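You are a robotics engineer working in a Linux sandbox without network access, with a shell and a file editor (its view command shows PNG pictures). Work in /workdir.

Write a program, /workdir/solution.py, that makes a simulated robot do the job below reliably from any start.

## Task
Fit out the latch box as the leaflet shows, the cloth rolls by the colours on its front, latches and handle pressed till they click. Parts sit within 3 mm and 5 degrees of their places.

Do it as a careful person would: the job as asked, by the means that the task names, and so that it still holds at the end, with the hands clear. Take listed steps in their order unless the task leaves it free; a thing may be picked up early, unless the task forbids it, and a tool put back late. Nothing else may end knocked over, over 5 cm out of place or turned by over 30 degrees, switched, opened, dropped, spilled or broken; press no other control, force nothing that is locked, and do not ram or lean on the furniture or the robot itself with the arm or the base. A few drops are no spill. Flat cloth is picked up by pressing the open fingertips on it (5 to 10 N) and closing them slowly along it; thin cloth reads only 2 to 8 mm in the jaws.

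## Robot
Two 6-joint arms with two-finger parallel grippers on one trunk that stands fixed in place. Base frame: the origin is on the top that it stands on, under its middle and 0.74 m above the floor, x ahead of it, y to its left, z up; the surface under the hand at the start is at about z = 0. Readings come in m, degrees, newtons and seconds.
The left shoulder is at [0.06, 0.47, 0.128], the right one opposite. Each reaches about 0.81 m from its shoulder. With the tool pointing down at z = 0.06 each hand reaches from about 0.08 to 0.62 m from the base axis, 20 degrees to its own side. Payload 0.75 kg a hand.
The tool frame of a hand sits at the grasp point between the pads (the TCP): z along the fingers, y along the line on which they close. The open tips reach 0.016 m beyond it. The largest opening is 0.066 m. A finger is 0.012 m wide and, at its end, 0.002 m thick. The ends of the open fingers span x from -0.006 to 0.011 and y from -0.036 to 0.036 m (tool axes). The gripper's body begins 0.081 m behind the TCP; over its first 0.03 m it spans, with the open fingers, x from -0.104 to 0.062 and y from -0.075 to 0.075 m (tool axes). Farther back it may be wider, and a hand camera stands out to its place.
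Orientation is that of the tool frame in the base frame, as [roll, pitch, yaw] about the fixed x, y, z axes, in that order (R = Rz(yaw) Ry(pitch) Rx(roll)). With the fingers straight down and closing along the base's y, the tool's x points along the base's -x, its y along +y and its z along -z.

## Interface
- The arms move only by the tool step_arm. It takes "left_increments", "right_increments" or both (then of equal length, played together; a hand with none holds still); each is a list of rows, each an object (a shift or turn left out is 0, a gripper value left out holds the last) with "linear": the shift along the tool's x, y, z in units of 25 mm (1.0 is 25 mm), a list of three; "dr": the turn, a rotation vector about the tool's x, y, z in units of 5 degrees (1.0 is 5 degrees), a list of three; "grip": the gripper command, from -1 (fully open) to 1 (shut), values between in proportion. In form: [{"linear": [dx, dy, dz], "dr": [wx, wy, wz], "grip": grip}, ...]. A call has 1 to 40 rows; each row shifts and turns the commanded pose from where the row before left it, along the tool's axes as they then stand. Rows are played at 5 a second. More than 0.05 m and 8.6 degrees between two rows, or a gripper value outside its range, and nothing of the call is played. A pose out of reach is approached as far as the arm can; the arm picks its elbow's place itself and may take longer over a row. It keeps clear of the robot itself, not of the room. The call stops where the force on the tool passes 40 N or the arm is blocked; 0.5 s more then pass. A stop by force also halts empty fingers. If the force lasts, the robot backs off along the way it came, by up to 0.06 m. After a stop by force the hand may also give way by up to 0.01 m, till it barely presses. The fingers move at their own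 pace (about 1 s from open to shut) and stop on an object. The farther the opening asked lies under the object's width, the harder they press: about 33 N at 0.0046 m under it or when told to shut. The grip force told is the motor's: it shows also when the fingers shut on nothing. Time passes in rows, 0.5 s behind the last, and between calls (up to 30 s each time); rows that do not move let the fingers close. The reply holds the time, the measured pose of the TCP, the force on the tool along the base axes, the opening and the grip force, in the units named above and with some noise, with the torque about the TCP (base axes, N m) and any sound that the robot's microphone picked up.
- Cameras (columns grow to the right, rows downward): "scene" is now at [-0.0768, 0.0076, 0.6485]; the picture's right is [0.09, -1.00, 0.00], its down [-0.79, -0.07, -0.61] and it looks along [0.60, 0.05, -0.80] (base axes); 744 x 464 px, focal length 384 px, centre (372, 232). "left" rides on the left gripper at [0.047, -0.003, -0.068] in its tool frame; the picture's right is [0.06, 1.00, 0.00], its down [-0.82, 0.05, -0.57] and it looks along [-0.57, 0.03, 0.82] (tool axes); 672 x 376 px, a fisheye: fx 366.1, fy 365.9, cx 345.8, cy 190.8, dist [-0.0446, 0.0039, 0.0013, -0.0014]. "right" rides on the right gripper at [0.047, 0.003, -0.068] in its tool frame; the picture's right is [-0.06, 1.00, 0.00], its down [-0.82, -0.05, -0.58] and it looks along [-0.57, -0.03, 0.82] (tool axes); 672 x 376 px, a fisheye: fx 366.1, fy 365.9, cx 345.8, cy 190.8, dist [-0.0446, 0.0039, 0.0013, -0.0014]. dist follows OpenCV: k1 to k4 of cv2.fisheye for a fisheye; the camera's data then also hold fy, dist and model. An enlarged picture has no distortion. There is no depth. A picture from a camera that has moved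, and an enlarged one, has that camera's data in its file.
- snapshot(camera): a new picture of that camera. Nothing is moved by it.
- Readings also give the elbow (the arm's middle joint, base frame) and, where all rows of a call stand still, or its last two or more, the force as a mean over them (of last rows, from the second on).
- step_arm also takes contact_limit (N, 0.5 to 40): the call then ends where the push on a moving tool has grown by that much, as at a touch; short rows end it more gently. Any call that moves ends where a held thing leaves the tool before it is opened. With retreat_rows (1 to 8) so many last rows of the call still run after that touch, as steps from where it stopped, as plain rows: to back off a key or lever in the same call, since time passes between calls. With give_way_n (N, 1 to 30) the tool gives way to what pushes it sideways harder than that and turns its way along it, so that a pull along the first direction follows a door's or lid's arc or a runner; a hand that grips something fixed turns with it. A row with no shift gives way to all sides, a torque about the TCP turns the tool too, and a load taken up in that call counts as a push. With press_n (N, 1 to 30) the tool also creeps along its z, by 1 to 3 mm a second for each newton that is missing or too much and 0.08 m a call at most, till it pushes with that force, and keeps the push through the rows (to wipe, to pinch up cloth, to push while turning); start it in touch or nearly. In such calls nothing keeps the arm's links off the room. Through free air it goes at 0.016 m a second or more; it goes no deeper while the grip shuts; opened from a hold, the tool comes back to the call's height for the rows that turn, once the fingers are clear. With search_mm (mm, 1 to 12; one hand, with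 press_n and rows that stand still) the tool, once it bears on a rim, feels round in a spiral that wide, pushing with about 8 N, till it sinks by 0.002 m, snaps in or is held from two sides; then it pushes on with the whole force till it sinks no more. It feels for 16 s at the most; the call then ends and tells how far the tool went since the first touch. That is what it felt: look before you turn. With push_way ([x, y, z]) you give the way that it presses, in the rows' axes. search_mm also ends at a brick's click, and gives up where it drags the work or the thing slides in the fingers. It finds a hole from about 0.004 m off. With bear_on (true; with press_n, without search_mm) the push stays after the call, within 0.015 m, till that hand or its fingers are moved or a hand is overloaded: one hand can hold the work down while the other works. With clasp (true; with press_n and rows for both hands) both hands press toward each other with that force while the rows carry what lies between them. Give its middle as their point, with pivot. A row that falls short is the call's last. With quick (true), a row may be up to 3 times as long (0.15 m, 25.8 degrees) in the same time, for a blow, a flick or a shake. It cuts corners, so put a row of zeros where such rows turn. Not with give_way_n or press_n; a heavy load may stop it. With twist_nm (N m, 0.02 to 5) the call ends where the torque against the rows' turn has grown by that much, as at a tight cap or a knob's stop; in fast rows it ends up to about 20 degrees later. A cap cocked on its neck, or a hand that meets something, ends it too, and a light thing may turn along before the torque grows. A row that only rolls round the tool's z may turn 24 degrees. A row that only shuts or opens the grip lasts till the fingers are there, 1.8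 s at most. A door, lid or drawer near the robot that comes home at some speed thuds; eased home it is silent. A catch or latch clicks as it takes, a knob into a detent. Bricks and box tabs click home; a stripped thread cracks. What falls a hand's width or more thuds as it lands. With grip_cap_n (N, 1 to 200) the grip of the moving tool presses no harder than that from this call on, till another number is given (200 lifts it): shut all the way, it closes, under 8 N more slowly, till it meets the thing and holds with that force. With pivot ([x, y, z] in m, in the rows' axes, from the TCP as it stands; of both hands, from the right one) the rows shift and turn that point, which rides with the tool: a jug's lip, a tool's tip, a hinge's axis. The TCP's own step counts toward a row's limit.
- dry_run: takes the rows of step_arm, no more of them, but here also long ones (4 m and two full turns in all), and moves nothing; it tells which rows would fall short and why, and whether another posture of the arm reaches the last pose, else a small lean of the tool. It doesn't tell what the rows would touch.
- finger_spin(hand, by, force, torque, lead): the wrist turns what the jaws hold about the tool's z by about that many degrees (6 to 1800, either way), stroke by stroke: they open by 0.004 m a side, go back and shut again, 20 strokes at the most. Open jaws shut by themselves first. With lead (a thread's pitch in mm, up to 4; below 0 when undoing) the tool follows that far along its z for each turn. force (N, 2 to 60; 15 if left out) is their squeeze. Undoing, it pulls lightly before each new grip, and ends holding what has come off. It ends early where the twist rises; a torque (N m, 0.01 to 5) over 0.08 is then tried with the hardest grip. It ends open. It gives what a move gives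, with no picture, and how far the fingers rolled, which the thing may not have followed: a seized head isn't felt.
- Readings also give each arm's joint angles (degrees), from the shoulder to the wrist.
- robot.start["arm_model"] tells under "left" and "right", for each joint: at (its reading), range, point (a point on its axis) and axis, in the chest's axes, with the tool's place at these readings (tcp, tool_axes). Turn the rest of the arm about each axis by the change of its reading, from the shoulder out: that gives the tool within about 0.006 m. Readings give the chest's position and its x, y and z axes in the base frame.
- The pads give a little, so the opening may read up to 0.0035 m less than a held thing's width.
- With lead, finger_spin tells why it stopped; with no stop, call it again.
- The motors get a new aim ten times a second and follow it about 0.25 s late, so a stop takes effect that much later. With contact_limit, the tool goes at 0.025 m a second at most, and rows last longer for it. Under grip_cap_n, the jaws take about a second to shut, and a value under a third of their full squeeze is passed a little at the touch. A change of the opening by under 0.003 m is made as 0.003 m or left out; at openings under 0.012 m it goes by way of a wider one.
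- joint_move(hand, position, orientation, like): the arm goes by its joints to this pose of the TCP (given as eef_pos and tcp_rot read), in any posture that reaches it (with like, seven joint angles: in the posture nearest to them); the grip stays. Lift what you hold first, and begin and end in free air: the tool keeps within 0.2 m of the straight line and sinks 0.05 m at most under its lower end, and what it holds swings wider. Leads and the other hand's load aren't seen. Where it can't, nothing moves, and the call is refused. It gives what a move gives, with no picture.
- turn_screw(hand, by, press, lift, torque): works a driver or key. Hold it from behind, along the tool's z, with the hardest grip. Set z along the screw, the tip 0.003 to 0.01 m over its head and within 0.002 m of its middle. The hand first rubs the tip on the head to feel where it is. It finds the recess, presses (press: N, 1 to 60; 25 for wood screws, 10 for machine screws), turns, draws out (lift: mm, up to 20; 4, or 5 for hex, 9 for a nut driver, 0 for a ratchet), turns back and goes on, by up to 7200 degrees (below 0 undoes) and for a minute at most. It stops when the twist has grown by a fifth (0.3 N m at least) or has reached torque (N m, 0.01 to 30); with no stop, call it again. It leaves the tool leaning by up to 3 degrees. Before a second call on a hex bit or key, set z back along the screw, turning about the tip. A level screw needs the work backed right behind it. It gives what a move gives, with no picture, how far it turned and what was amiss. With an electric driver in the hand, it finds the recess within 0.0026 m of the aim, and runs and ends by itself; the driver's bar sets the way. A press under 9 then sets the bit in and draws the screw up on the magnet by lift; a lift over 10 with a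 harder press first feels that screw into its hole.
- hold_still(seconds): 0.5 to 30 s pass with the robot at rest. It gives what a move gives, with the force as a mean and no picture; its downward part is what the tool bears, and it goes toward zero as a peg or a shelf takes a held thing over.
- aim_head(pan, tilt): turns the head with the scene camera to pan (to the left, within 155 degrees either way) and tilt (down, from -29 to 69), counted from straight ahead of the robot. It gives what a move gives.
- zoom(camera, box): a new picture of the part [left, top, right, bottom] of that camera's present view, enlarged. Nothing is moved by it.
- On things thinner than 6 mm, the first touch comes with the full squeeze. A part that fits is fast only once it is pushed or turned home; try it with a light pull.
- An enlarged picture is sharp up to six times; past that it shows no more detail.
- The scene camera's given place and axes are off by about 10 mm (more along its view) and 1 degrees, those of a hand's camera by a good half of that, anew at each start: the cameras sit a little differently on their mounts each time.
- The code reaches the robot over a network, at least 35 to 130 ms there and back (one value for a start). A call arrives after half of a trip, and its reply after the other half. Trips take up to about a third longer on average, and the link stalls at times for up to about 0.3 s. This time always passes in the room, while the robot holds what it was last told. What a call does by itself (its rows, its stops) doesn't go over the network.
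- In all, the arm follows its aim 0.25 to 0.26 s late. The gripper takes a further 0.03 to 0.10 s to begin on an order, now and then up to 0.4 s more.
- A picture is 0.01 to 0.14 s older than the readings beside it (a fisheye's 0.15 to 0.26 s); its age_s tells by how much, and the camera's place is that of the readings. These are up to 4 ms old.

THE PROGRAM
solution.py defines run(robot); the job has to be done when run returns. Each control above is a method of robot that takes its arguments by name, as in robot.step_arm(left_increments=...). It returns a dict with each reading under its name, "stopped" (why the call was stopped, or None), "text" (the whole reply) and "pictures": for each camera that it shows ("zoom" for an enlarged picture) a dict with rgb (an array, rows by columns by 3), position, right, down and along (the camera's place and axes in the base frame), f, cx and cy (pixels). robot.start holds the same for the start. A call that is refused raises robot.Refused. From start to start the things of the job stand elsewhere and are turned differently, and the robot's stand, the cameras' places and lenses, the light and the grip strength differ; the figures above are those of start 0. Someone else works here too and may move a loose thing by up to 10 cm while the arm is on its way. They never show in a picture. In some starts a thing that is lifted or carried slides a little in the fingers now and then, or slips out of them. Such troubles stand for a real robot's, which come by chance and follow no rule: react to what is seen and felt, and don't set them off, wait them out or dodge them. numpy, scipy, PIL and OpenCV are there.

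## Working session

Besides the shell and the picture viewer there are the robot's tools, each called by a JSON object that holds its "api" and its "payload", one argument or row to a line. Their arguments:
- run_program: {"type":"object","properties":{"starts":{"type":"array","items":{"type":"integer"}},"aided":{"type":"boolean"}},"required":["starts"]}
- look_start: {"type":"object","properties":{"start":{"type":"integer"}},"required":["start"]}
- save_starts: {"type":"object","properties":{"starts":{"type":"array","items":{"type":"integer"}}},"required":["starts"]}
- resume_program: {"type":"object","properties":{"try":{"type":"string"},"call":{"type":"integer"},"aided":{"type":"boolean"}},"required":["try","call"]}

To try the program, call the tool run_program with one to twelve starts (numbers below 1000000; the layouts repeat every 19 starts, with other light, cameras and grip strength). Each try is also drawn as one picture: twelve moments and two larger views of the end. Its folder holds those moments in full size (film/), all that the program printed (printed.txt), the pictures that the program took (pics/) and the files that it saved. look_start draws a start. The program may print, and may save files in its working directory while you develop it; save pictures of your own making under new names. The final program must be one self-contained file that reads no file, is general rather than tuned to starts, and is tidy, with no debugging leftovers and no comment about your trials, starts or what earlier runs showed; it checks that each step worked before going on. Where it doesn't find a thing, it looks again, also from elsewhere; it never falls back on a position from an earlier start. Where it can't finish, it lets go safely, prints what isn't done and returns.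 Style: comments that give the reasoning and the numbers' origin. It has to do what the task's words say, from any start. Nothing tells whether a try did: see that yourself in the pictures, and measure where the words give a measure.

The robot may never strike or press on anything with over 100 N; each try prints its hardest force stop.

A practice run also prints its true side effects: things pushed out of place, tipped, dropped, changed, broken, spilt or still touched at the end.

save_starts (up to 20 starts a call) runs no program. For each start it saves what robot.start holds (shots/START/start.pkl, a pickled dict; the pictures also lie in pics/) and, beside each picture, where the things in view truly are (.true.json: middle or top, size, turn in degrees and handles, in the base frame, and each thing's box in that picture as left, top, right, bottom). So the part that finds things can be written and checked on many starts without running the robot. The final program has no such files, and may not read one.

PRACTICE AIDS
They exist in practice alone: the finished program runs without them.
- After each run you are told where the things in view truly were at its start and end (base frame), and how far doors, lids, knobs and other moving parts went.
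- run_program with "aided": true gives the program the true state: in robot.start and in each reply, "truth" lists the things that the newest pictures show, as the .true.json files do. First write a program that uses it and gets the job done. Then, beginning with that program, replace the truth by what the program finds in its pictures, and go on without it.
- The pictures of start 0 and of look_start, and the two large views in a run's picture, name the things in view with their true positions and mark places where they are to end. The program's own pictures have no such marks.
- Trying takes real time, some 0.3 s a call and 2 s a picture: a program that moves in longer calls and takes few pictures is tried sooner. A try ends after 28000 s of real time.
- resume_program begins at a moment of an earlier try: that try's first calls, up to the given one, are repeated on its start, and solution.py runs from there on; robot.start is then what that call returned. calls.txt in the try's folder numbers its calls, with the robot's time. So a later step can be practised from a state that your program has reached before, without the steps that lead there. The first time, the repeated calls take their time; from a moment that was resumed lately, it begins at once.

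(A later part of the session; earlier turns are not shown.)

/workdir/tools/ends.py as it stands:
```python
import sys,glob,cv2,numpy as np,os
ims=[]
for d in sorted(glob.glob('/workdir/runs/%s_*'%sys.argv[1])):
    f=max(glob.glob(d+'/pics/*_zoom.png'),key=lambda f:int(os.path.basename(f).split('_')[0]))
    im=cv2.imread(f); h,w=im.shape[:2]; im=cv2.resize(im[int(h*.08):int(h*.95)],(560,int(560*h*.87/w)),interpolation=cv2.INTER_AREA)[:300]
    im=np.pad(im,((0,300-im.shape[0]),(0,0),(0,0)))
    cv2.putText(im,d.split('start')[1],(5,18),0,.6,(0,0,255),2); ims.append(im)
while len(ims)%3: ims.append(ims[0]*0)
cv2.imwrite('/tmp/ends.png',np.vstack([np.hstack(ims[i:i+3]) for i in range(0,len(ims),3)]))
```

View /tmp/m.png

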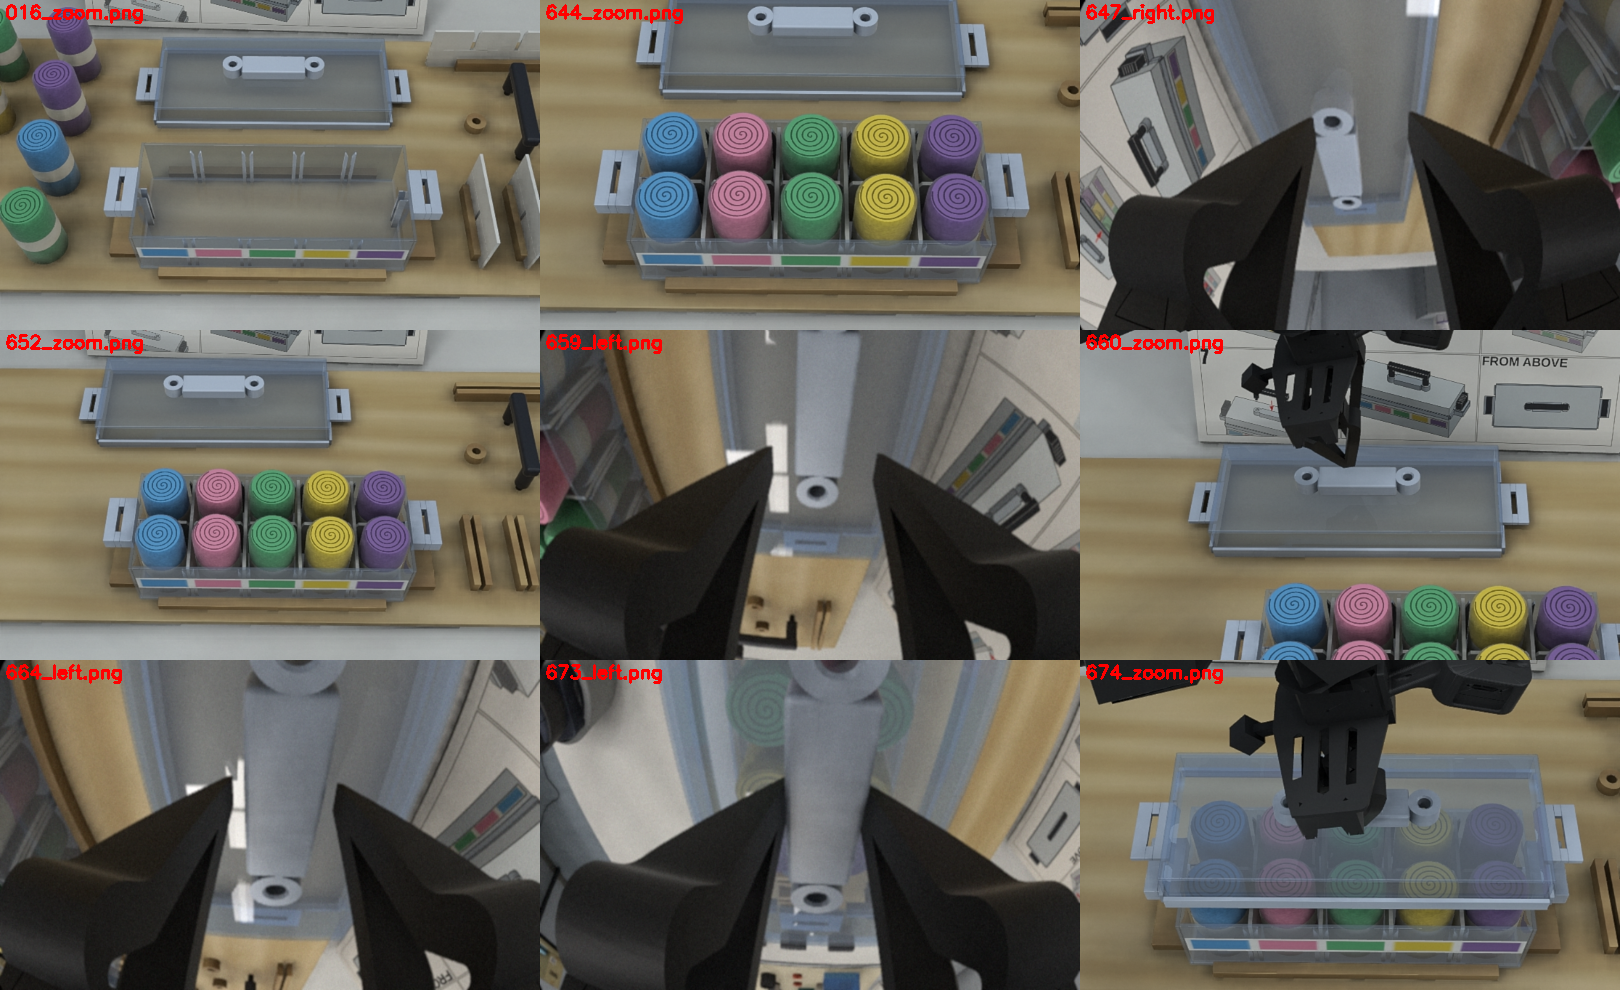

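{"api": "run_program", "payload": {
  "starts": [743259,859964,593904,688609,309528,531063,912692,192074,630937]
}}

```text
start 743259: the program ran to its end; ended at 1518 s after 801 calls; force stops 0; side effects: none; picture: runs/029_start743259/film.png
truly, at the start (base frame, m): long divider middle [0.456, -0.311, 0.041], turned -90.0 degrees; short divider middle [0.241, -0.211, 0.041], turned -90.0 degrees; short divider middle [0.241, -0.256, 0.041], turned -90.0 degrees; short divider middle [0.241, -0.301, 0.041], turned -90.0 degrees; short divider middle [0.241, -0.346, 0.041], turned -90.0 degrees; blue cloth roll middle [0.29, 0.219, 0.054], turned -90.0 degrees; blue cloth roll middle [0.213, 0.389, 0.054], turned -90.0 degrees; pink cloth roll middle [0.444, 0.389, 0.054], turned -90.0 degrees; pink cloth roll middle [0.367, 0.389, 0.054], turned -90.0 degrees; green cloth roll middle [0.213, 0.219, 0.054], turned -90.0 degrees; green cloth roll middle [0.444, 0.304, 0.054], turned -90.0 degrees; yellow cloth roll middle [0.358, 0.31, 0.054], turned 46.0 degrees; yellow cloth roll middle [0.29, 0.389, 0.054], turned -90.0 degrees; purple cloth roll middle [0.444, 0.219, 0.054], turned -90.0 degrees; purple cloth roll middle [0.367, 0.219, 0.054], turned -90.0 degrees; clear lid middle [0.416, -0.006, 0.035], turned -90.0 degrees
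truly, at the end (base frame, m): long divider middle [0.242, -0.005, 0.045], turned -90.0 degrees; short divider middle [0.242, 0.072, 0.045], turned -90.0 degrees; short divider middle [0.241, 0.02, 0.045], turned -90.0 degrees; short divider middle [0.241, -0.031, 0.045], turned -90.0 degrees; short divider middle [0.242, -0.081, 0.045], turned -90.0 degrees; blue cloth roll middle [0.267, 0.097, 0.058], turned -105.0 degrees; blue cloth roll middle [0.216, 0.096, 0.058], turned -105.0 degrees; pink cloth roll middle [0.216, 0.047, 0.058], turned -120.0 degrees; pink cloth roll middle [0.267, 0.046, 0.058], turned -151.0 degrees; green cloth roll middle [0.269, -0.005, 0.058], turned -75.0 degrees; green cloth roll middle [0.216, -0.005, 0.058], turned -105.0 degrees; yellow cloth roll middle [0.268, -0.055, 0.058], turned 31.0 degrees; yellow cloth roll middle [0.216, -0.056, 0.058], turned -120.0 degrees; purple cloth roll middle [0.216, -0.105, 0.058], turned -105.0 degrees; purple cloth roll middle [0.268, -0.107, 0.058], turned -120.0 degrees; clear lid middle [0.242, -0.005, 0.099], turned -90.0 degrees
The box is fitted out.

start 859964: the program ran to its end; ended at 1612 s after 860 calls; force stops 0; side effects: none; picture: runs/029_start859964/film.png
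truly, at the start (base frame, m): long divider middle [0.456, -0.261, 0.041], turned -90.0 degrees; short divider middle [0.241, -0.161, 0.041], turned -90.0 degrees; short divider middle [0.241, -0.206, 0.041], turned -90.0 degrees; short divider middle [0.241, -0.251, 0.041], turned -90.0 degrees; short divider middle [0.241, -0.296, 0.041], turned -90.0 degrees; blue cloth roll middle [0.29, 0.269, 0.054], turned -90.0 degrees; blue cloth roll middle [0.213, 0.439, 0.054], turned -90.0 degrees; pink cloth roll middle [0.444, 0.439, 0.054], turned -90.0 degrees; pink cloth roll middle [0.367, 0.439, 0.054], turned -90.0 degrees; green cloth roll middle [0.213, 0.269, 0.054], turned -90.0 degrees; green cloth roll middle [0.444, 0.354, 0.054], turned -90.0 degrees; yellow cloth roll middle [0.337, 0.351, 0.054], turned -135.0 degrees; yellow cloth roll middle [0.29, 0.439, 0.054], turned -90.0 degrees; purple cloth roll middle [0.444, 0.269, 0.054], turned -90.0 degrees; purple cloth roll middle [0.367, 0.269, 0.054], turned -90.0 degrees; clear lid middle [0.416, 0.044, 0.035], turned -90.0 degrees
truly, at the end (base frame, m): long divider middle [0.241, 0.043, 0.045], turned -90.0 degrees; short divider middle [0.241, 0.12, 0.045], turned -90.0 degrees; short divider middle [0.241, 0.069, 0.045], turned -90.0 degrees; short divider middle [0.241, 0.017, 0.045], turned -90.0 degrees; short divider middle [0.242, -0.034, 0.045], turned -90.0 degrees; blue cloth roll middle [0.266, 0.144, 0.058], turned -104.0 degrees; blue cloth roll middle [0.215, 0.144, 0.058], turned -119.0 degrees; pink cloth roll middle [0.215, 0.093, 0.058], turned -135.0 degrees; pink cloth roll middle [0.267, 0.095, 0.058], turned -149.0 degrees; green cloth roll middle [0.267, 0.043, 0.058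], turned -74.0 degrees; green cloth roll middle [0.216, 0.043, 0.058], turned 135.0 degrees; yellow cloth roll middle [0.268, -0.009, 0.058], turned -150.0 degrees; yellow cloth roll middle [0.215, -0.007, 0.058], turned -120.0 degrees; purple cloth roll middle [0.216, -0.058, 0.058], turned -105.0 degrees; purple cloth roll middle [0.267, -0.057, 0.058], turned -134.0 degrees; clear lid middle [0.241, 0.043, 0.099], turned -90.0 degrees
The box is fitted out.

start 593904: the program ran to its end; ended at 1585 s after 802 calls; force stops 0; side effects: none; picture: runs/029_start593904/film.png
truly, at the start (base frame, m): long divider middle [0.456, -0.311, 0.041], turned -90.0 degrees; short divider middle [0.241, -0.211, 0.041], turned -90.0 degrees; short divider middle [0.241, -0.256, 0.041], turned -90.0 degrees; short divider middle [0.241, -0.301, 0.041], turned -90.0 degrees; short divider middle [0.241, -0.346, 0.041], turned -90.0 degrees; blue cloth roll middle [0.261, 0.225, 0.054], turned -96.0 degrees; blue cloth roll middle [0.213, 0.389, 0.054], turned -90.0 degrees; pink cloth roll middle [0.444, 0.389, 0.054], turned -90.0 degrees; pink cloth roll middle [0.367, 0.389, 0.054], turned -90.0 degrees; green cloth roll middle [0.213, 0.219, 0.054], turned -90.0 degrees; green cloth roll middle [0.444, 0.304, 0.054], turned -90.0 degrees; yellow cloth roll middle [0.367, 0.304, 0.054], turned -90.0 degrees; yellow cloth roll middle [0.29, 0.389, 0.054], turned -90.0 degrees; purple cloth roll middle [0.444, 0.219, 0.054], turned -90.0 degrees; purple cloth roll middle [0.367, 0.219, 0.054], turned -90.0 degrees; clear lid middle [0.416, -0.006, 0.035], turned -90.0 degrees
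truly, at the end (base frame, m): long divider middle [0.241, -0.006, 0.045], turned -90.0 degrees; short divider middle [0.241, 0.071, 0.045], turned -90.0 degrees; short divider middle [0.241, 0.02, 0.045], turned -90.0 degrees; short divider middle [0.241, -0.031, 0.045], turned -90.0 degrees; short divider middle [0.241, -0.082, 0.045], turned -90.0 degrees; blue cloth roll middle [0.268, 0.096, 0.058], turned -96.0 degrees; blue cloth roll middle [0.216, 0.096, 0.058], turned -105.0 degrees; pink cloth roll middle [0.216, 0.046, 0.058], turned 148.0 degrees; pink cloth roll middle [0.268, 0.045, 0.058], turned -120.0 degrees; green cloth roll middle [0.267, -0.006, 0.058], turned -105.0 degrees; green cloth roll middle [0.215, -0.005, 0.058], turned -105.0 degrees; yellow cloth roll middle [0.268, -0.057, 0.058], turned -102.0 degrees; yellow cloth roll middle [0.214, -0.056, 0.058], turned -121.0 degrees; purple cloth roll middle [0.214, -0.108, 0.058], turned -104.0 degrees; purple cloth roll middle [0.266, -0.107, 0.058], turned -120.0 degrees; clear lid middle [0.242, -0.006, 0.099], turned -90.0 degrees
Setback: the cloth roll has not been seen clearly.
The box is fitted out.

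start 688609: the program ran to its end; ended at 1853 s after 901 calls; force stops 0; side effects: none; picture: runs/029_start688609/film.png
truly, at the start (base frame, m): long divider middle [0.456, -0.361, 0.041], turned -90.0 degrees; short divider middle [0.241, -0.261, 0.041], turned -90.0 degrees; short divider middle [0.241, -0.306, 0.041], turned -90.0 degrees; short divider middle [0.241, -0.351, 0.041], turned -90.0 degrees; short divider middle [0.241, -0.396, 0.041], turned -90.0 degrees; blue cloth roll middle [0.29, 0.169, 0.054], turned -90.0 degrees; blue cloth roll middle [0.213, 0.339, 0.054], turned -90.0 degrees; pink cloth roll middle [0.444, 0.339, 0.054], turned -90.0 degrees; pink cloth roll middle [0.367, 0.339, 0.054], turned -90.0 degrees; green cloth roll middle [0.213, 0.169, 0.054], turned -90.0 degrees; green cloth roll middle [0.414, 0.271, 0.054], turned 165.0 degrees; yellow cloth roll middle [0.336, 0.273, 0.054], turned -99.0 degrees; yellow cloth roll middle [0.279, 0.374, 0.054], turned 22.0 degrees; purple cloth roll middle [0.444, 0.169, 0.054], turned -90.0 degrees; purple cloth roll middle [0.367, 0.169, 0.054], turned -90.0 degrees; clear lid middle [0.416, -0.056, 0.035], turned -90.0 degrees
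truly, at the end (base frame, m): long divider middle [0.24, -0.055, 0.045], turned -90.0 degrees; short divider middle [0.24, 0.021, 0.045], turned -89.0 degrees; short divider middle [0.24, -0.029, 0.045], turned -90.0 degrees; short divider middle [0.24, -0.08, 0.045], turned -90.0 degrees; short divider middle [0.24, -0.131, 0.045], turned -90.0 degrees; blue cloth roll middle [0.265, 0.048, 0.058], turned -105.0 degrees; blue cloth roll middle [0.214, 0.046, 0.058], turned -90.0 degrees; pink cloth roll middle [0.214, -0.005, 0.058], turned -120.0 degrees; pink cloth roll middle [0.265, -0.004, 0.058], turned -105.0 degrees; green cloth roll middle [0.266, -0.055, 0.058], turned -75.0 degrees; green cloth roll middle [0.214, -0.054, 0.058], turned 150.0 degrees; yellow cloth roll middle [0.265, -0.105, 0.058], turned -144.0 degrees; yellow cloth roll middle [0.214, -0.105, 0.058], turned 7.0 degrees; purple cloth roll middle [0.215, -0.157, 0.058], turned -165.0 degrees; purple cloth roll middle [0.266, -0.157, 0.058], turned -150.0 degrees; clear lid middle [0.241, -0.055, 0.099], turned -90.0 degrees
Setback: the latch is not seen where it was.
Setback: the latch is not seen where it was.
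The box is fitted out.

start 309528: the program ran to its end; ended at 1537 s after 787 calls; force stops 0; side effects: none; picture: runs/029_start309528/film.png
truly, at the start (base frame, m): long divider middle [0.456, -0.361, 0.041], turned -90.0 degrees; short divider middle [0.241, -0.261, 0.041], turned -90.0 degrees; short divider middle [0.241, -0.306, 0.041], turned -90.0 degrees; short divider middle [0.241, -0.351, 0.041], turned -90.0 degrees; short divider middle [0.241, -0.396, 0.041], turned -90.0 degrees; blue cloth roll middle [0.29, 0.169, 0.054], turned -90.0 degrees; blue cloth roll middle [0.213, 0.339, 0.054], turned -90.0 degrees; pink cloth roll middle [0.444, 0.339, 0.054], turned -90.0 degrees; pink cloth roll middle [0.367, 0.339, 0.054], turned -90.0 degrees; green cloth roll middle [0.213, 0.165, 0.054], turned 177.0 degrees; green cloth roll middle [0.444, 0.254, 0.054], turned -90.0 degrees; yellow cloth roll middle [0.367, 0.254, 0.054], turned -90.0 degrees; yellow cloth roll middle [0.29, 0.339, 0.054], turned -90.0 degrees; purple cloth roll middle [0.444, 0.169, 0.054], turned -90.0 degrees; purple cloth roll middle [0.367, 0.169, 0.054], turned -90.0 degrees; clear lid middle [0.416, -0.056, 0.035], turned -90.0 degrees
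truly, at the end (base frame, m): long divider middle [0.242, -0.055, 0.045], turned -90.0 degrees; short divider middle [0.241, 0.021, 0.045], turned -90.0 degrees; short divider middle [0.241, -0.03, 0.045], turned -90.0 degrees; short divider middle [0.242, -0.081, 0.045], turned -90.0 degrees; short divider middle [0.242, -0.132, 0.045], turned -90.0 degrees; blue cloth roll middle [0.268, 0.047, 0.058], turned -105.0 degrees; blue cloth roll middle [0.216, 0.047, 0.058], turned -90.0 degrees; pink cloth roll middle [0.216, -0.004, 0.058], turned -120.0 degrees; pink cloth roll middle [0.267, -0.003, 0.058], turned -120.0 degrees; green cloth roll middle [0.268, -0.055, 0.058], turned -168.0 degrees; green cloth roll middle [0.215, -0.056, 0.058], turned -105.0 degrees; yellow cloth roll middle [0.268, -0.106, 0.058], turned -134.0 degrees; yellow cloth roll middle [0.215, -0.106, 0.058], turned -105.0 degrees; purple cloth roll middle [0.217, -0.158, 0.058], turned -165.0 degrees; purple cloth roll middle [0.267, -0.158, 0.058], turned -150.0 degrees; clear lid middle [0.242, -0.055, 0.099], turned -90.0 degrees
The box is fitted out.

start 531063: the program ran to its end; ended at 2438 s after 1219 calls; force stops 1, the hardest at 40 N; side effects: none; picture: runs/029_start531063/film.png
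truly, at the start (base frame, m): long divider middle [0.456, -0.311, 0.041], turned -90.0 degrees; short divider middle [0.241, -0.211, 0.041], turned -90.0 degrees; short divider middle [0.241, -0.256, 0.041], turned -90.0 degrees; short divider middle [0.241, -0.301, 0.041], turned -90.0 degrees; short divider middle [0.241, -0.346, 0.041], turned -90.0 degrees; blue cloth roll middle [0.29, 0.219, 0.054], turned -90.0 degrees; blue cloth roll middle [0.213, 0.389, 0.054], turned -90.0 degrees; pink cloth roll middle [0.444, 0.389, 0.054], turned -90.0 degrees; pink cloth roll middle [0.367, 0.389, 0.054], turned -90.0 degrees; green cloth roll middle [0.213, 0.219, 0.054], turned -90.0 degrees; green cloth roll middle [0.416, 0.309, 0.054], turned -164.0 degrees; yellow cloth roll middle [0.367, 0.304, 0.054], turned -90.0 degrees; yellow cloth roll middle [0.29, 0.389, 0.054], turned -90.0 degrees; purple cloth roll middle [0.444, 0.219, 0.054], turned -90.0 degrees; purple cloth roll middle [0.367, 0.219, 0.054], turned -90.0 degrees; clear lid middle [0.416, -0.006, 0.035], turned -90.0 degrees
truly, at the end (base frame, m): long divider middle [0.242, -0.005, 0.045], turned -90.0 degrees; short divider middle [0.242, 0.072, 0.045], turned -90.0 degrees; short divider middle [0.241, 0.02, 0.045], turned 90.0 degrees; short divider middle [0.242, -0.03, 0.045], turned -90.0 degrees; short divider middle [0.242, -0.081, 0.045], turned -90.0 degrees; blue cloth roll middle [0.268, 0.098, 0.058], turned -105.0 degrees; blue cloth roll middle [0.217, 0.098, 0.058], turned -105.0 degrees; pink cloth roll middle [0.217, 0.044, 0.058], turned 150.0 degrees; pink cloth roll middle [0.269, 0.046, 0.058], turned -120.0 degrees; green cloth roll middle [0.268, -0.006,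 0.058], turned -78.0 degrees; green cloth roll middle [0.215, -0.004, 0.058], turned -179.0 degrees; yellow cloth roll middle [0.268, -0.057, 0.058], turned -135.0 degrees; yellow cloth roll middle [0.216, -0.056, 0.058], turned -120.0 degrees; purple cloth roll middle [0.216, -0.107, 0.058], turned -120.0 degrees; purple cloth roll middle [0.267, -0.107, 0.058], turned -120.0 degrees; clear lid middle [0.242, -0.005, 0.099], turned -90.0 degrees
Trying again: the short divider does not sit right.
Trying again: the short divider does not go in.
Setback: the short divider is not seen in the fingers.
Trying again: the short divider is not seen in the fingers.
Trying again: the short divider is not seen in the fingers.
Setback: the short divider is not seen in the fingers.
Trying again: the short divider is not seen in the fingers.
Trying again: stopped in row 7 (right hand): the force on the tool passed its limit at 40 N (the readings are from after the stop); the commanded pose is now the measured one.
Setback: the short divider does not go in.
Trying again: the short divider does not go in.
Trying again: the short divider does not go in.
Trying again: the short divider is not seen in the fingers.
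Setback: the short divider is not seen in the fingers.
Trying again: the short divider does not sit right.
Trying again: the short divider does not go in.
Trying again: the cloth roll does not sit right.
The box is fitted out.

start 912692: the program ran to its end; ended at 1440 s after 775 calls; force stops 0; side effects: none; picture: runs/029_start912692/film.png
truly, at the start (base frame, m): long divider middle [0.456, -0.311, 0.041], turned -90.0 degrees; short divider middle [0.241, -0.211, 0.041], turned -90.0 degrees; short divider middle [0.241, -0.256, 0.041], turned -90.0 degrees; short divider middle [0.241, -0.301, 0.041], turned -90.0 degrees; short divider middle [0.241, -0.346, 0.041], turned -90.0 degrees; blue cloth roll middle [0.274, 0.248, 0.054], turned 39.0 degrees; blue cloth roll middle [0.213, 0.389, 0.054], turned -90.0 degrees; pink cloth roll middle [0.444, 0.389, 0.054], turned -90.0 degrees; pink cloth roll middle [0.367, 0.389, 0.054], turned -90.0 degrees; green cloth roll middle [0.213, 0.219, 0.054], turned -90.0 degrees; green cloth roll middle [0.444, 0.304, 0.054], turned -90.0 degrees; yellow cloth roll middle [0.367, 0.304, 0.054], turned -90.0 degrees; yellow cloth roll middle [0.277, 0.414, 0.054], turned -11.0 degrees; purple cloth roll middle [0.444, 0.219, 0.054], turned -90.0 degrees; purple cloth roll middle [0.367, 0.219, 0.054], turned -90.0 degrees; clear lid middle [0.416, -0.006, 0.035], turned -90.0 degrees
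truly, at the end (base frame, m): long divider middle [0.241, -0.006, 0.045], turned -90.0 degrees; short divider middle [0.241, 0.07, 0.045], turned -90.0 degrees; short divider middle [0.241, 0.019, 0.045], turned -90.0 degrees; short divider middle [0.242, -0.031, 0.045], turned -90.0 degrees; short divider middle [0.241, -0.082, 0.045], turned -90.0 degrees; blue cloth roll middle [0.266, 0.095, 0.058], turned 24.0 degrees; blue cloth roll middle [0.216, 0.096, 0.058], turned -106.0 degrees; pink cloth roll middle [0.216, 0.045, 0.058], turned -135.0 degrees; pink cloth roll middle [0.266, 0.046, 0.058], turned -135.0 degrees; green cloth roll middle [0.266, -0.005, 0.058], turned -76.0 degrees; green cloth roll middle [0.214, -0.005, 0.058], turned -120.0 degrees; yellow cloth roll middle [0.266, -0.057, 0.058], turned -104.0 degrees; yellow cloth roll middle [0.217, -0.057, 0.058], turned -41.0 degrees; purple cloth roll middle [0.216, -0.107, 0.058], turned -104.0 degrees; purple cloth roll middle [0.267, -0.108, 0.058], turned -119.0 degrees; clear lid middle [0.242, -0.006, 0.099], turned -90.0 degrees
The box is fitted out.

start 192074: the program ran to its end; ended at 1513 s after 776 calls; force stops 0; side effects: none; picture: runs/029_start192074/film.png
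truly, at the start (base frame, m): long divider middle [0.456, -0.311, 0.041], turned -90.0 degrees; short divider middle [0.241, -0.211, 0.041], turned -90.0 degrees; short divider middle [0.241, -0.256, 0.041], turned -90.0 degrees; short divider middle [0.241, -0.301, 0.041], turned -90.0 degrees; short divider middle [0.241, -0.346, 0.041], turned -90.0 degrees; blue cloth roll middle [0.29, 0.219, 0.054], turned -90.0 degrees; blue cloth roll middle [0.213, 0.389, 0.054], turned -90.0 degrees; pink cloth roll middle [0.444, 0.389, 0.054], turned -90.0 degrees; pink cloth roll middle [0.367, 0.389, 0.054], turned -90.0 degrees; green cloth roll middle [0.18, 0.215, 0.054], turned -97.0 degrees; green cloth roll middle [0.444, 0.304, 0.054], turned -90.0 degrees; yellow cloth roll middle [0.367, 0.304, 0.054], turned -90.0 degrees; yellow cloth roll middle [0.29, 0.389, 0.054], turned -90.0 degrees; purple cloth roll middle [0.444, 0.219, 0.054], turned -90.0 degrees; purple cloth roll middle [0.367, 0.219, 0.054], turned -90.0 degrees; clear lid middle [0.416, -0.006, 0.035], turned -90.0 degrees
truly, at the end (base frame, m): long divider middle [0.241, -0.006, 0.045], turned -90.0 degrees; short divider middle [0.241, 0.071, 0.045], turned -90.0 degrees; short divider middle [0.241, 0.02, 0.045], turned -90.0 degrees; short divider middle [0.241, -0.032, 0.045], turned -90.0 degrees; short divider middle [0.24, -0.082, 0.045], turned -90.0 degrees; blue cloth roll middle [0.266, 0.095, 0.058], turned -105.0 degrees; blue cloth roll middle [0.214, 0.095, 0.058], turned -105.0 degrees; pink cloth roll middle [0.216, 0.046, 0.058], turned -120.0 degrees; pink cloth roll middle [0.267, 0.045, 0.058], turned -137.0 degrees; green cloth roll middle [0.265, -0.006,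 0.058], turned -80.0 degrees; green cloth roll middle [0.214, -0.007, 0.058], turned -120.0 degrees; yellow cloth roll middle [0.267, -0.058, 0.058], turned -105.0 degrees; yellow cloth roll middle [0.214, -0.058, 0.058], turned -120.0 degrees; purple cloth roll middle [0.214, -0.108, 0.058], turned -104.0 degrees; purple cloth roll middle [0.266, -0.108, 0.058], turned -120.0 degrees; clear lid middle [0.24, -0.006, 0.099], turned -90.0 degrees
The box is fitted out.

start 630937: the program ran to its end; ended at 1841 s after 897 calls; force stops 0; side effects: none; picture: runs/029_start630937/film.png
truly, at the start (base frame, m): long divider middle [0.456, -0.211, 0.041], turned -90.0 degrees; short divider middle [0.241, -0.111, 0.041], turned -90.0 degrees; short divider middle [0.241, -0.156, 0.041], turned -90.0 degrees; short divider middle [0.241, -0.201, 0.041], turned -90.0 degrees; short divider middle [0.241, -0.246, 0.041], turned -90.0 degrees; blue cloth roll middle [0.29, 0.319, 0.054], turned -90.0 degrees; blue cloth roll middle [0.213, 0.489, 0.054], turned -90.0 degrees; pink cloth roll middle [0.444, 0.489, 0.054], turned -90.0 degrees; pink cloth roll middle [0.367, 0.489, 0.054], turned -90.0 degrees; green cloth roll middle [0.213, 0.319, 0.054], turned -90.0 degrees; green cloth roll middle [0.419, 0.434, 0.054], turned -143.0 degrees; yellow cloth roll middle [0.338, 0.438, 0.054], turned 53.0 degrees; yellow cloth roll middle [0.29, 0.489, 0.054], turned -90.0 degrees; purple cloth roll middle [0.444, 0.319, 0.054], turned -90.0 degrees; purple cloth roll middle [0.367, 0.319, 0.054], turned -90.0 degrees; clear lid middle [0.416, 0.094, 0.035], turned -90.0 degrees
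truly, at the end (base frame, m): long divider middle [0.242, 0.094, 0.045], turned -90.0 degrees; short divider middle [0.242, 0.171, 0.045], turned -90.0 degrees; short divider middle [0.241, 0.12, 0.045], turned -90.0 degrees; short divider middle [0.242, 0.069, 0.045], turned -90.0 degrees; short divider middle [0.242, 0.018, 0.045], turned -90.0 degrees; blue cloth roll middle [0.268, 0.196, 0.058], turned -105.0 degrees; blue cloth roll middle [0.215, 0.195, 0.058], turned -150.0 degrees; pink cloth roll middle [0.216, 0.145, 0.058], turned -134.0 degrees; pink cloth roll middle [0.267, 0.144, 0.058], turned -150.0 degrees; green cloth roll middle [0.268, 0.094, 0.058], turned -105.0 degrees; green cloth roll middle [0.216, 0.095, 0.058], turned 157.0 degrees; yellow cloth roll middle [0.266, 0.045, 0.058], turned 9.0 degrees; yellow cloth roll middle [0.216, 0.043, 0.058], turned 135.0 degrees; purple cloth roll middle [0.215, -0.008, 0.058], turned -120.0 degrees; purple cloth roll middle [0.267, -0.006, 0.058], turned -105.0 degrees; clear lid middle [0.242, 0.094, 0.099], turned -90.0 degrees
Setback: the short divider has not been seen clearly.
Setback: the latch is not seen where it was.
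The box is fitted out.
```

```bash
cd /workdir && python tools/ends.py 029
```

```text
(no output)
```

View /tmp/ends.png

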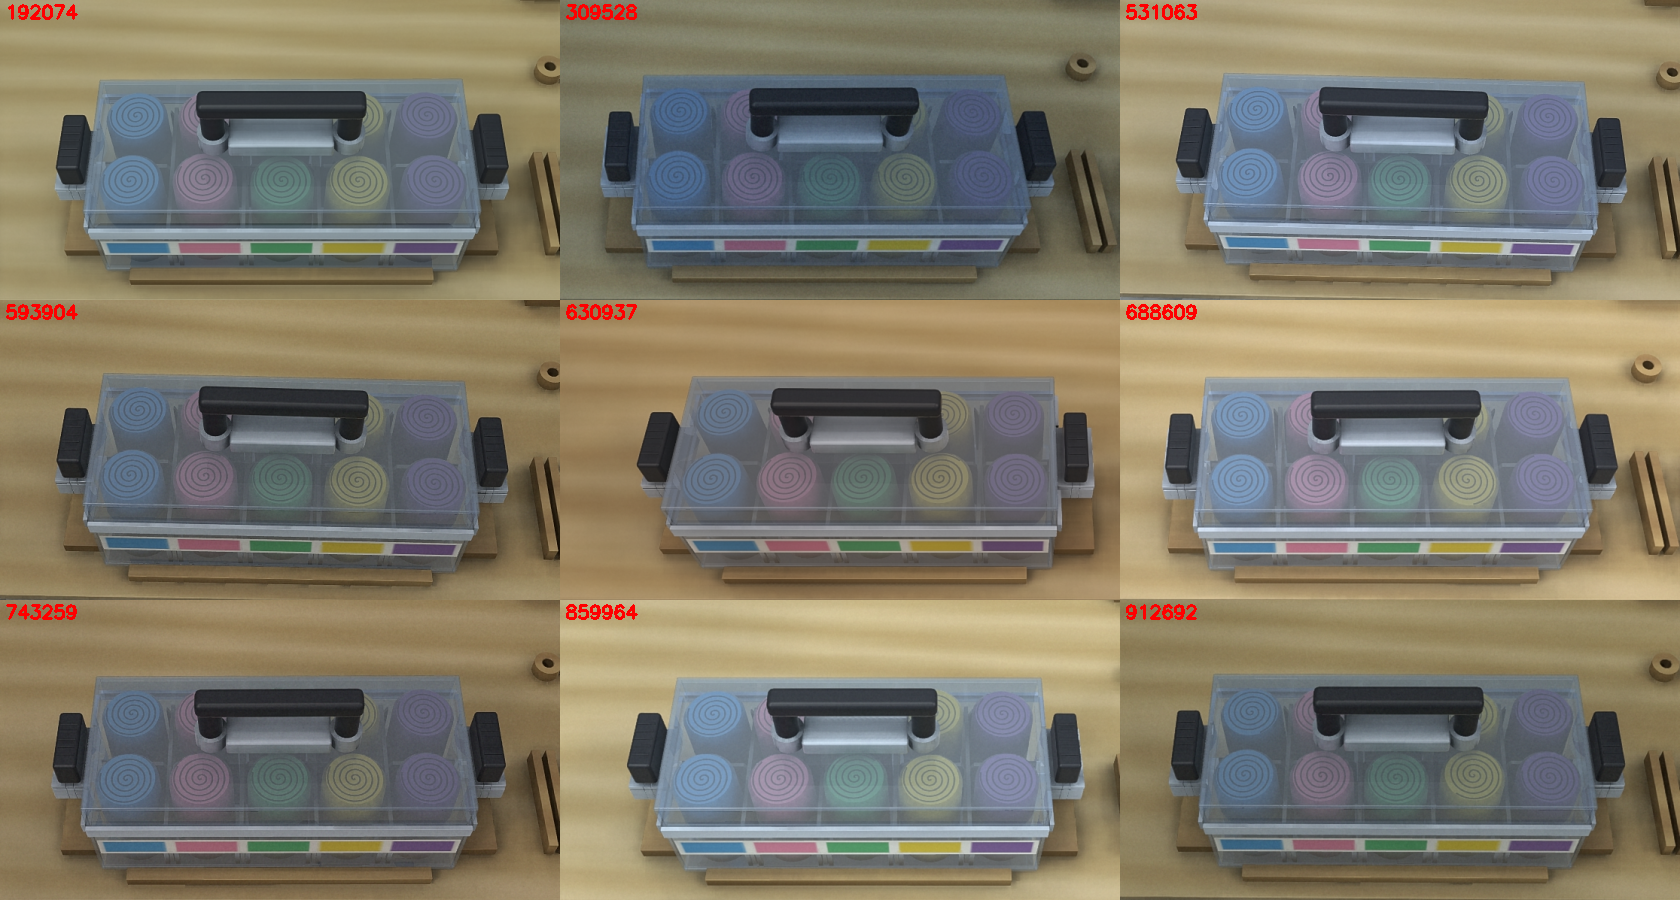

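View /workdir/runs/029_start531063/film.png

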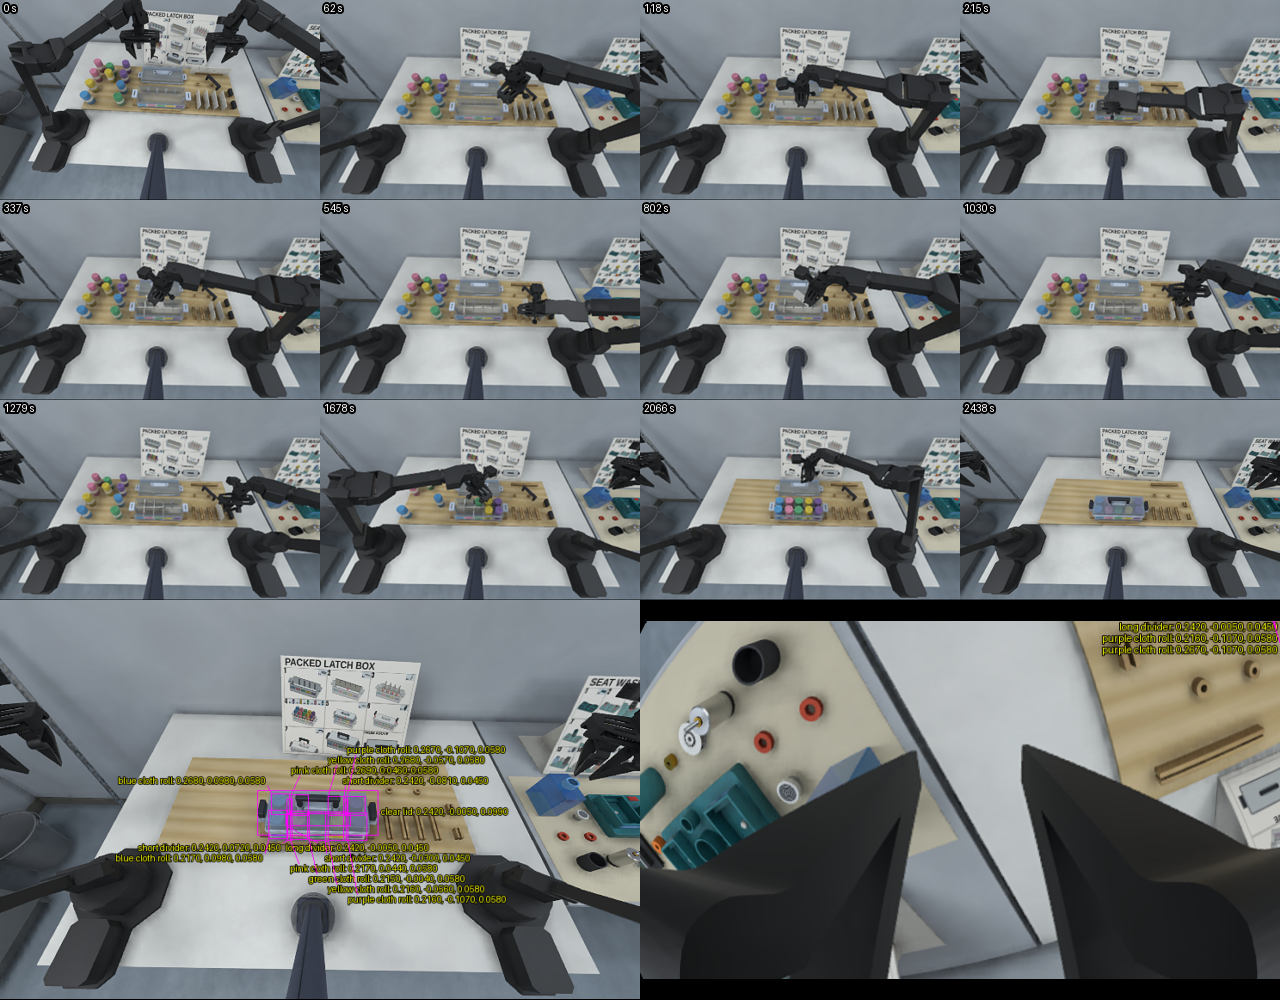

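```bash
cd /workdir/runs/029_start531063 && cat > /workdir/tools/mont.py <<'E'
import glob,os,cv2,numpy as np,sys
d,a,b=sys.argv[1],int(sys.argv[2]),int(sys.argv[3]); k=sys.argv[4] if len(sys.argv)>4 else ''
n=lambda f:int(os.path.basename(f).split('_')[0])
F=[f for f in sorted(glob.glob(d+'/pics/*.png'),key=n) if a<=n(f)<=b and k in f]
print(len(F)); F=F[:24]; ims=[]
for f in F:
    im=cv2.resize(cv2.imread(f),(420,250),interpolation=cv2.INTER_AREA); cv2.putText(im,os.path.basename(f)[:-4],(5,18),0,.6,(0,0,255),2); ims.append(im)
while len(ims)%4: ims.append(ims[0]*0)
cv2.imwrite('/tmp/m.png',np.vstack([np.hstack(ims[i:i+4]) for i in range(0,len(ims),4)]))
E
awk '$2>270 && $2<480 && ($4=="snapshot")' calls.txt | awk '{printf "%s:%s ",$1,$2}'; python /workdir/tools/mont.py . 140 215
```

```text
139:270.7 148:286.8 152:292.6 156:298.0 161:314.0 168:323.7 174:337.5 177:344.6 180:348.3 184:354.8 188:364.2 193:375.5 198:388.2 207:403.7 211:417.0 214:425.1 217:429.0 226:444.7 230:454.1 234:463.4 26
```

View /tmp/m.png

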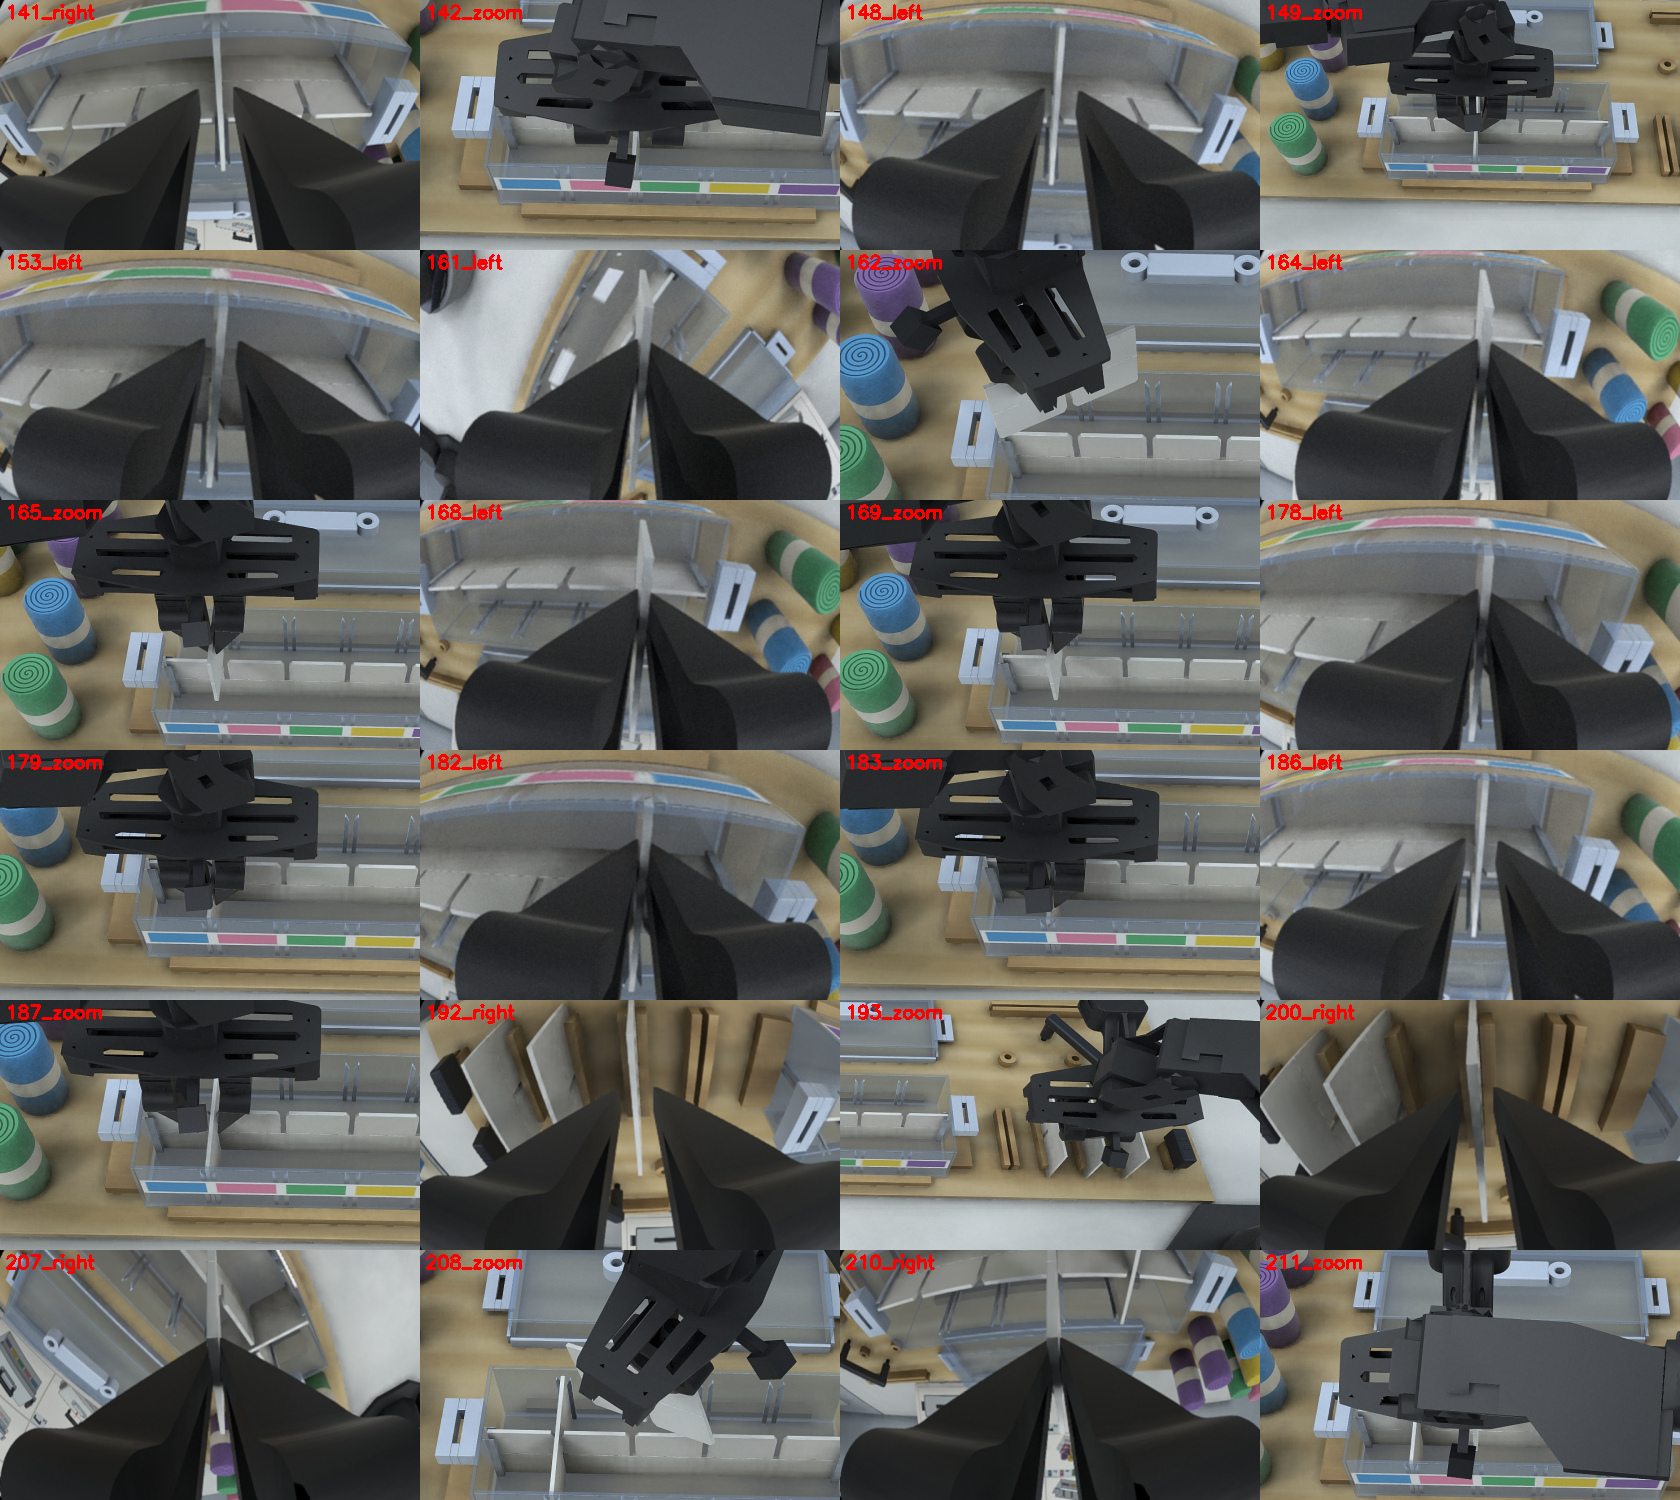

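```bash
cd /workdir/runs/029_start531063 && python /workdir/tools/mont.py . 207 300
```

```text
38
```

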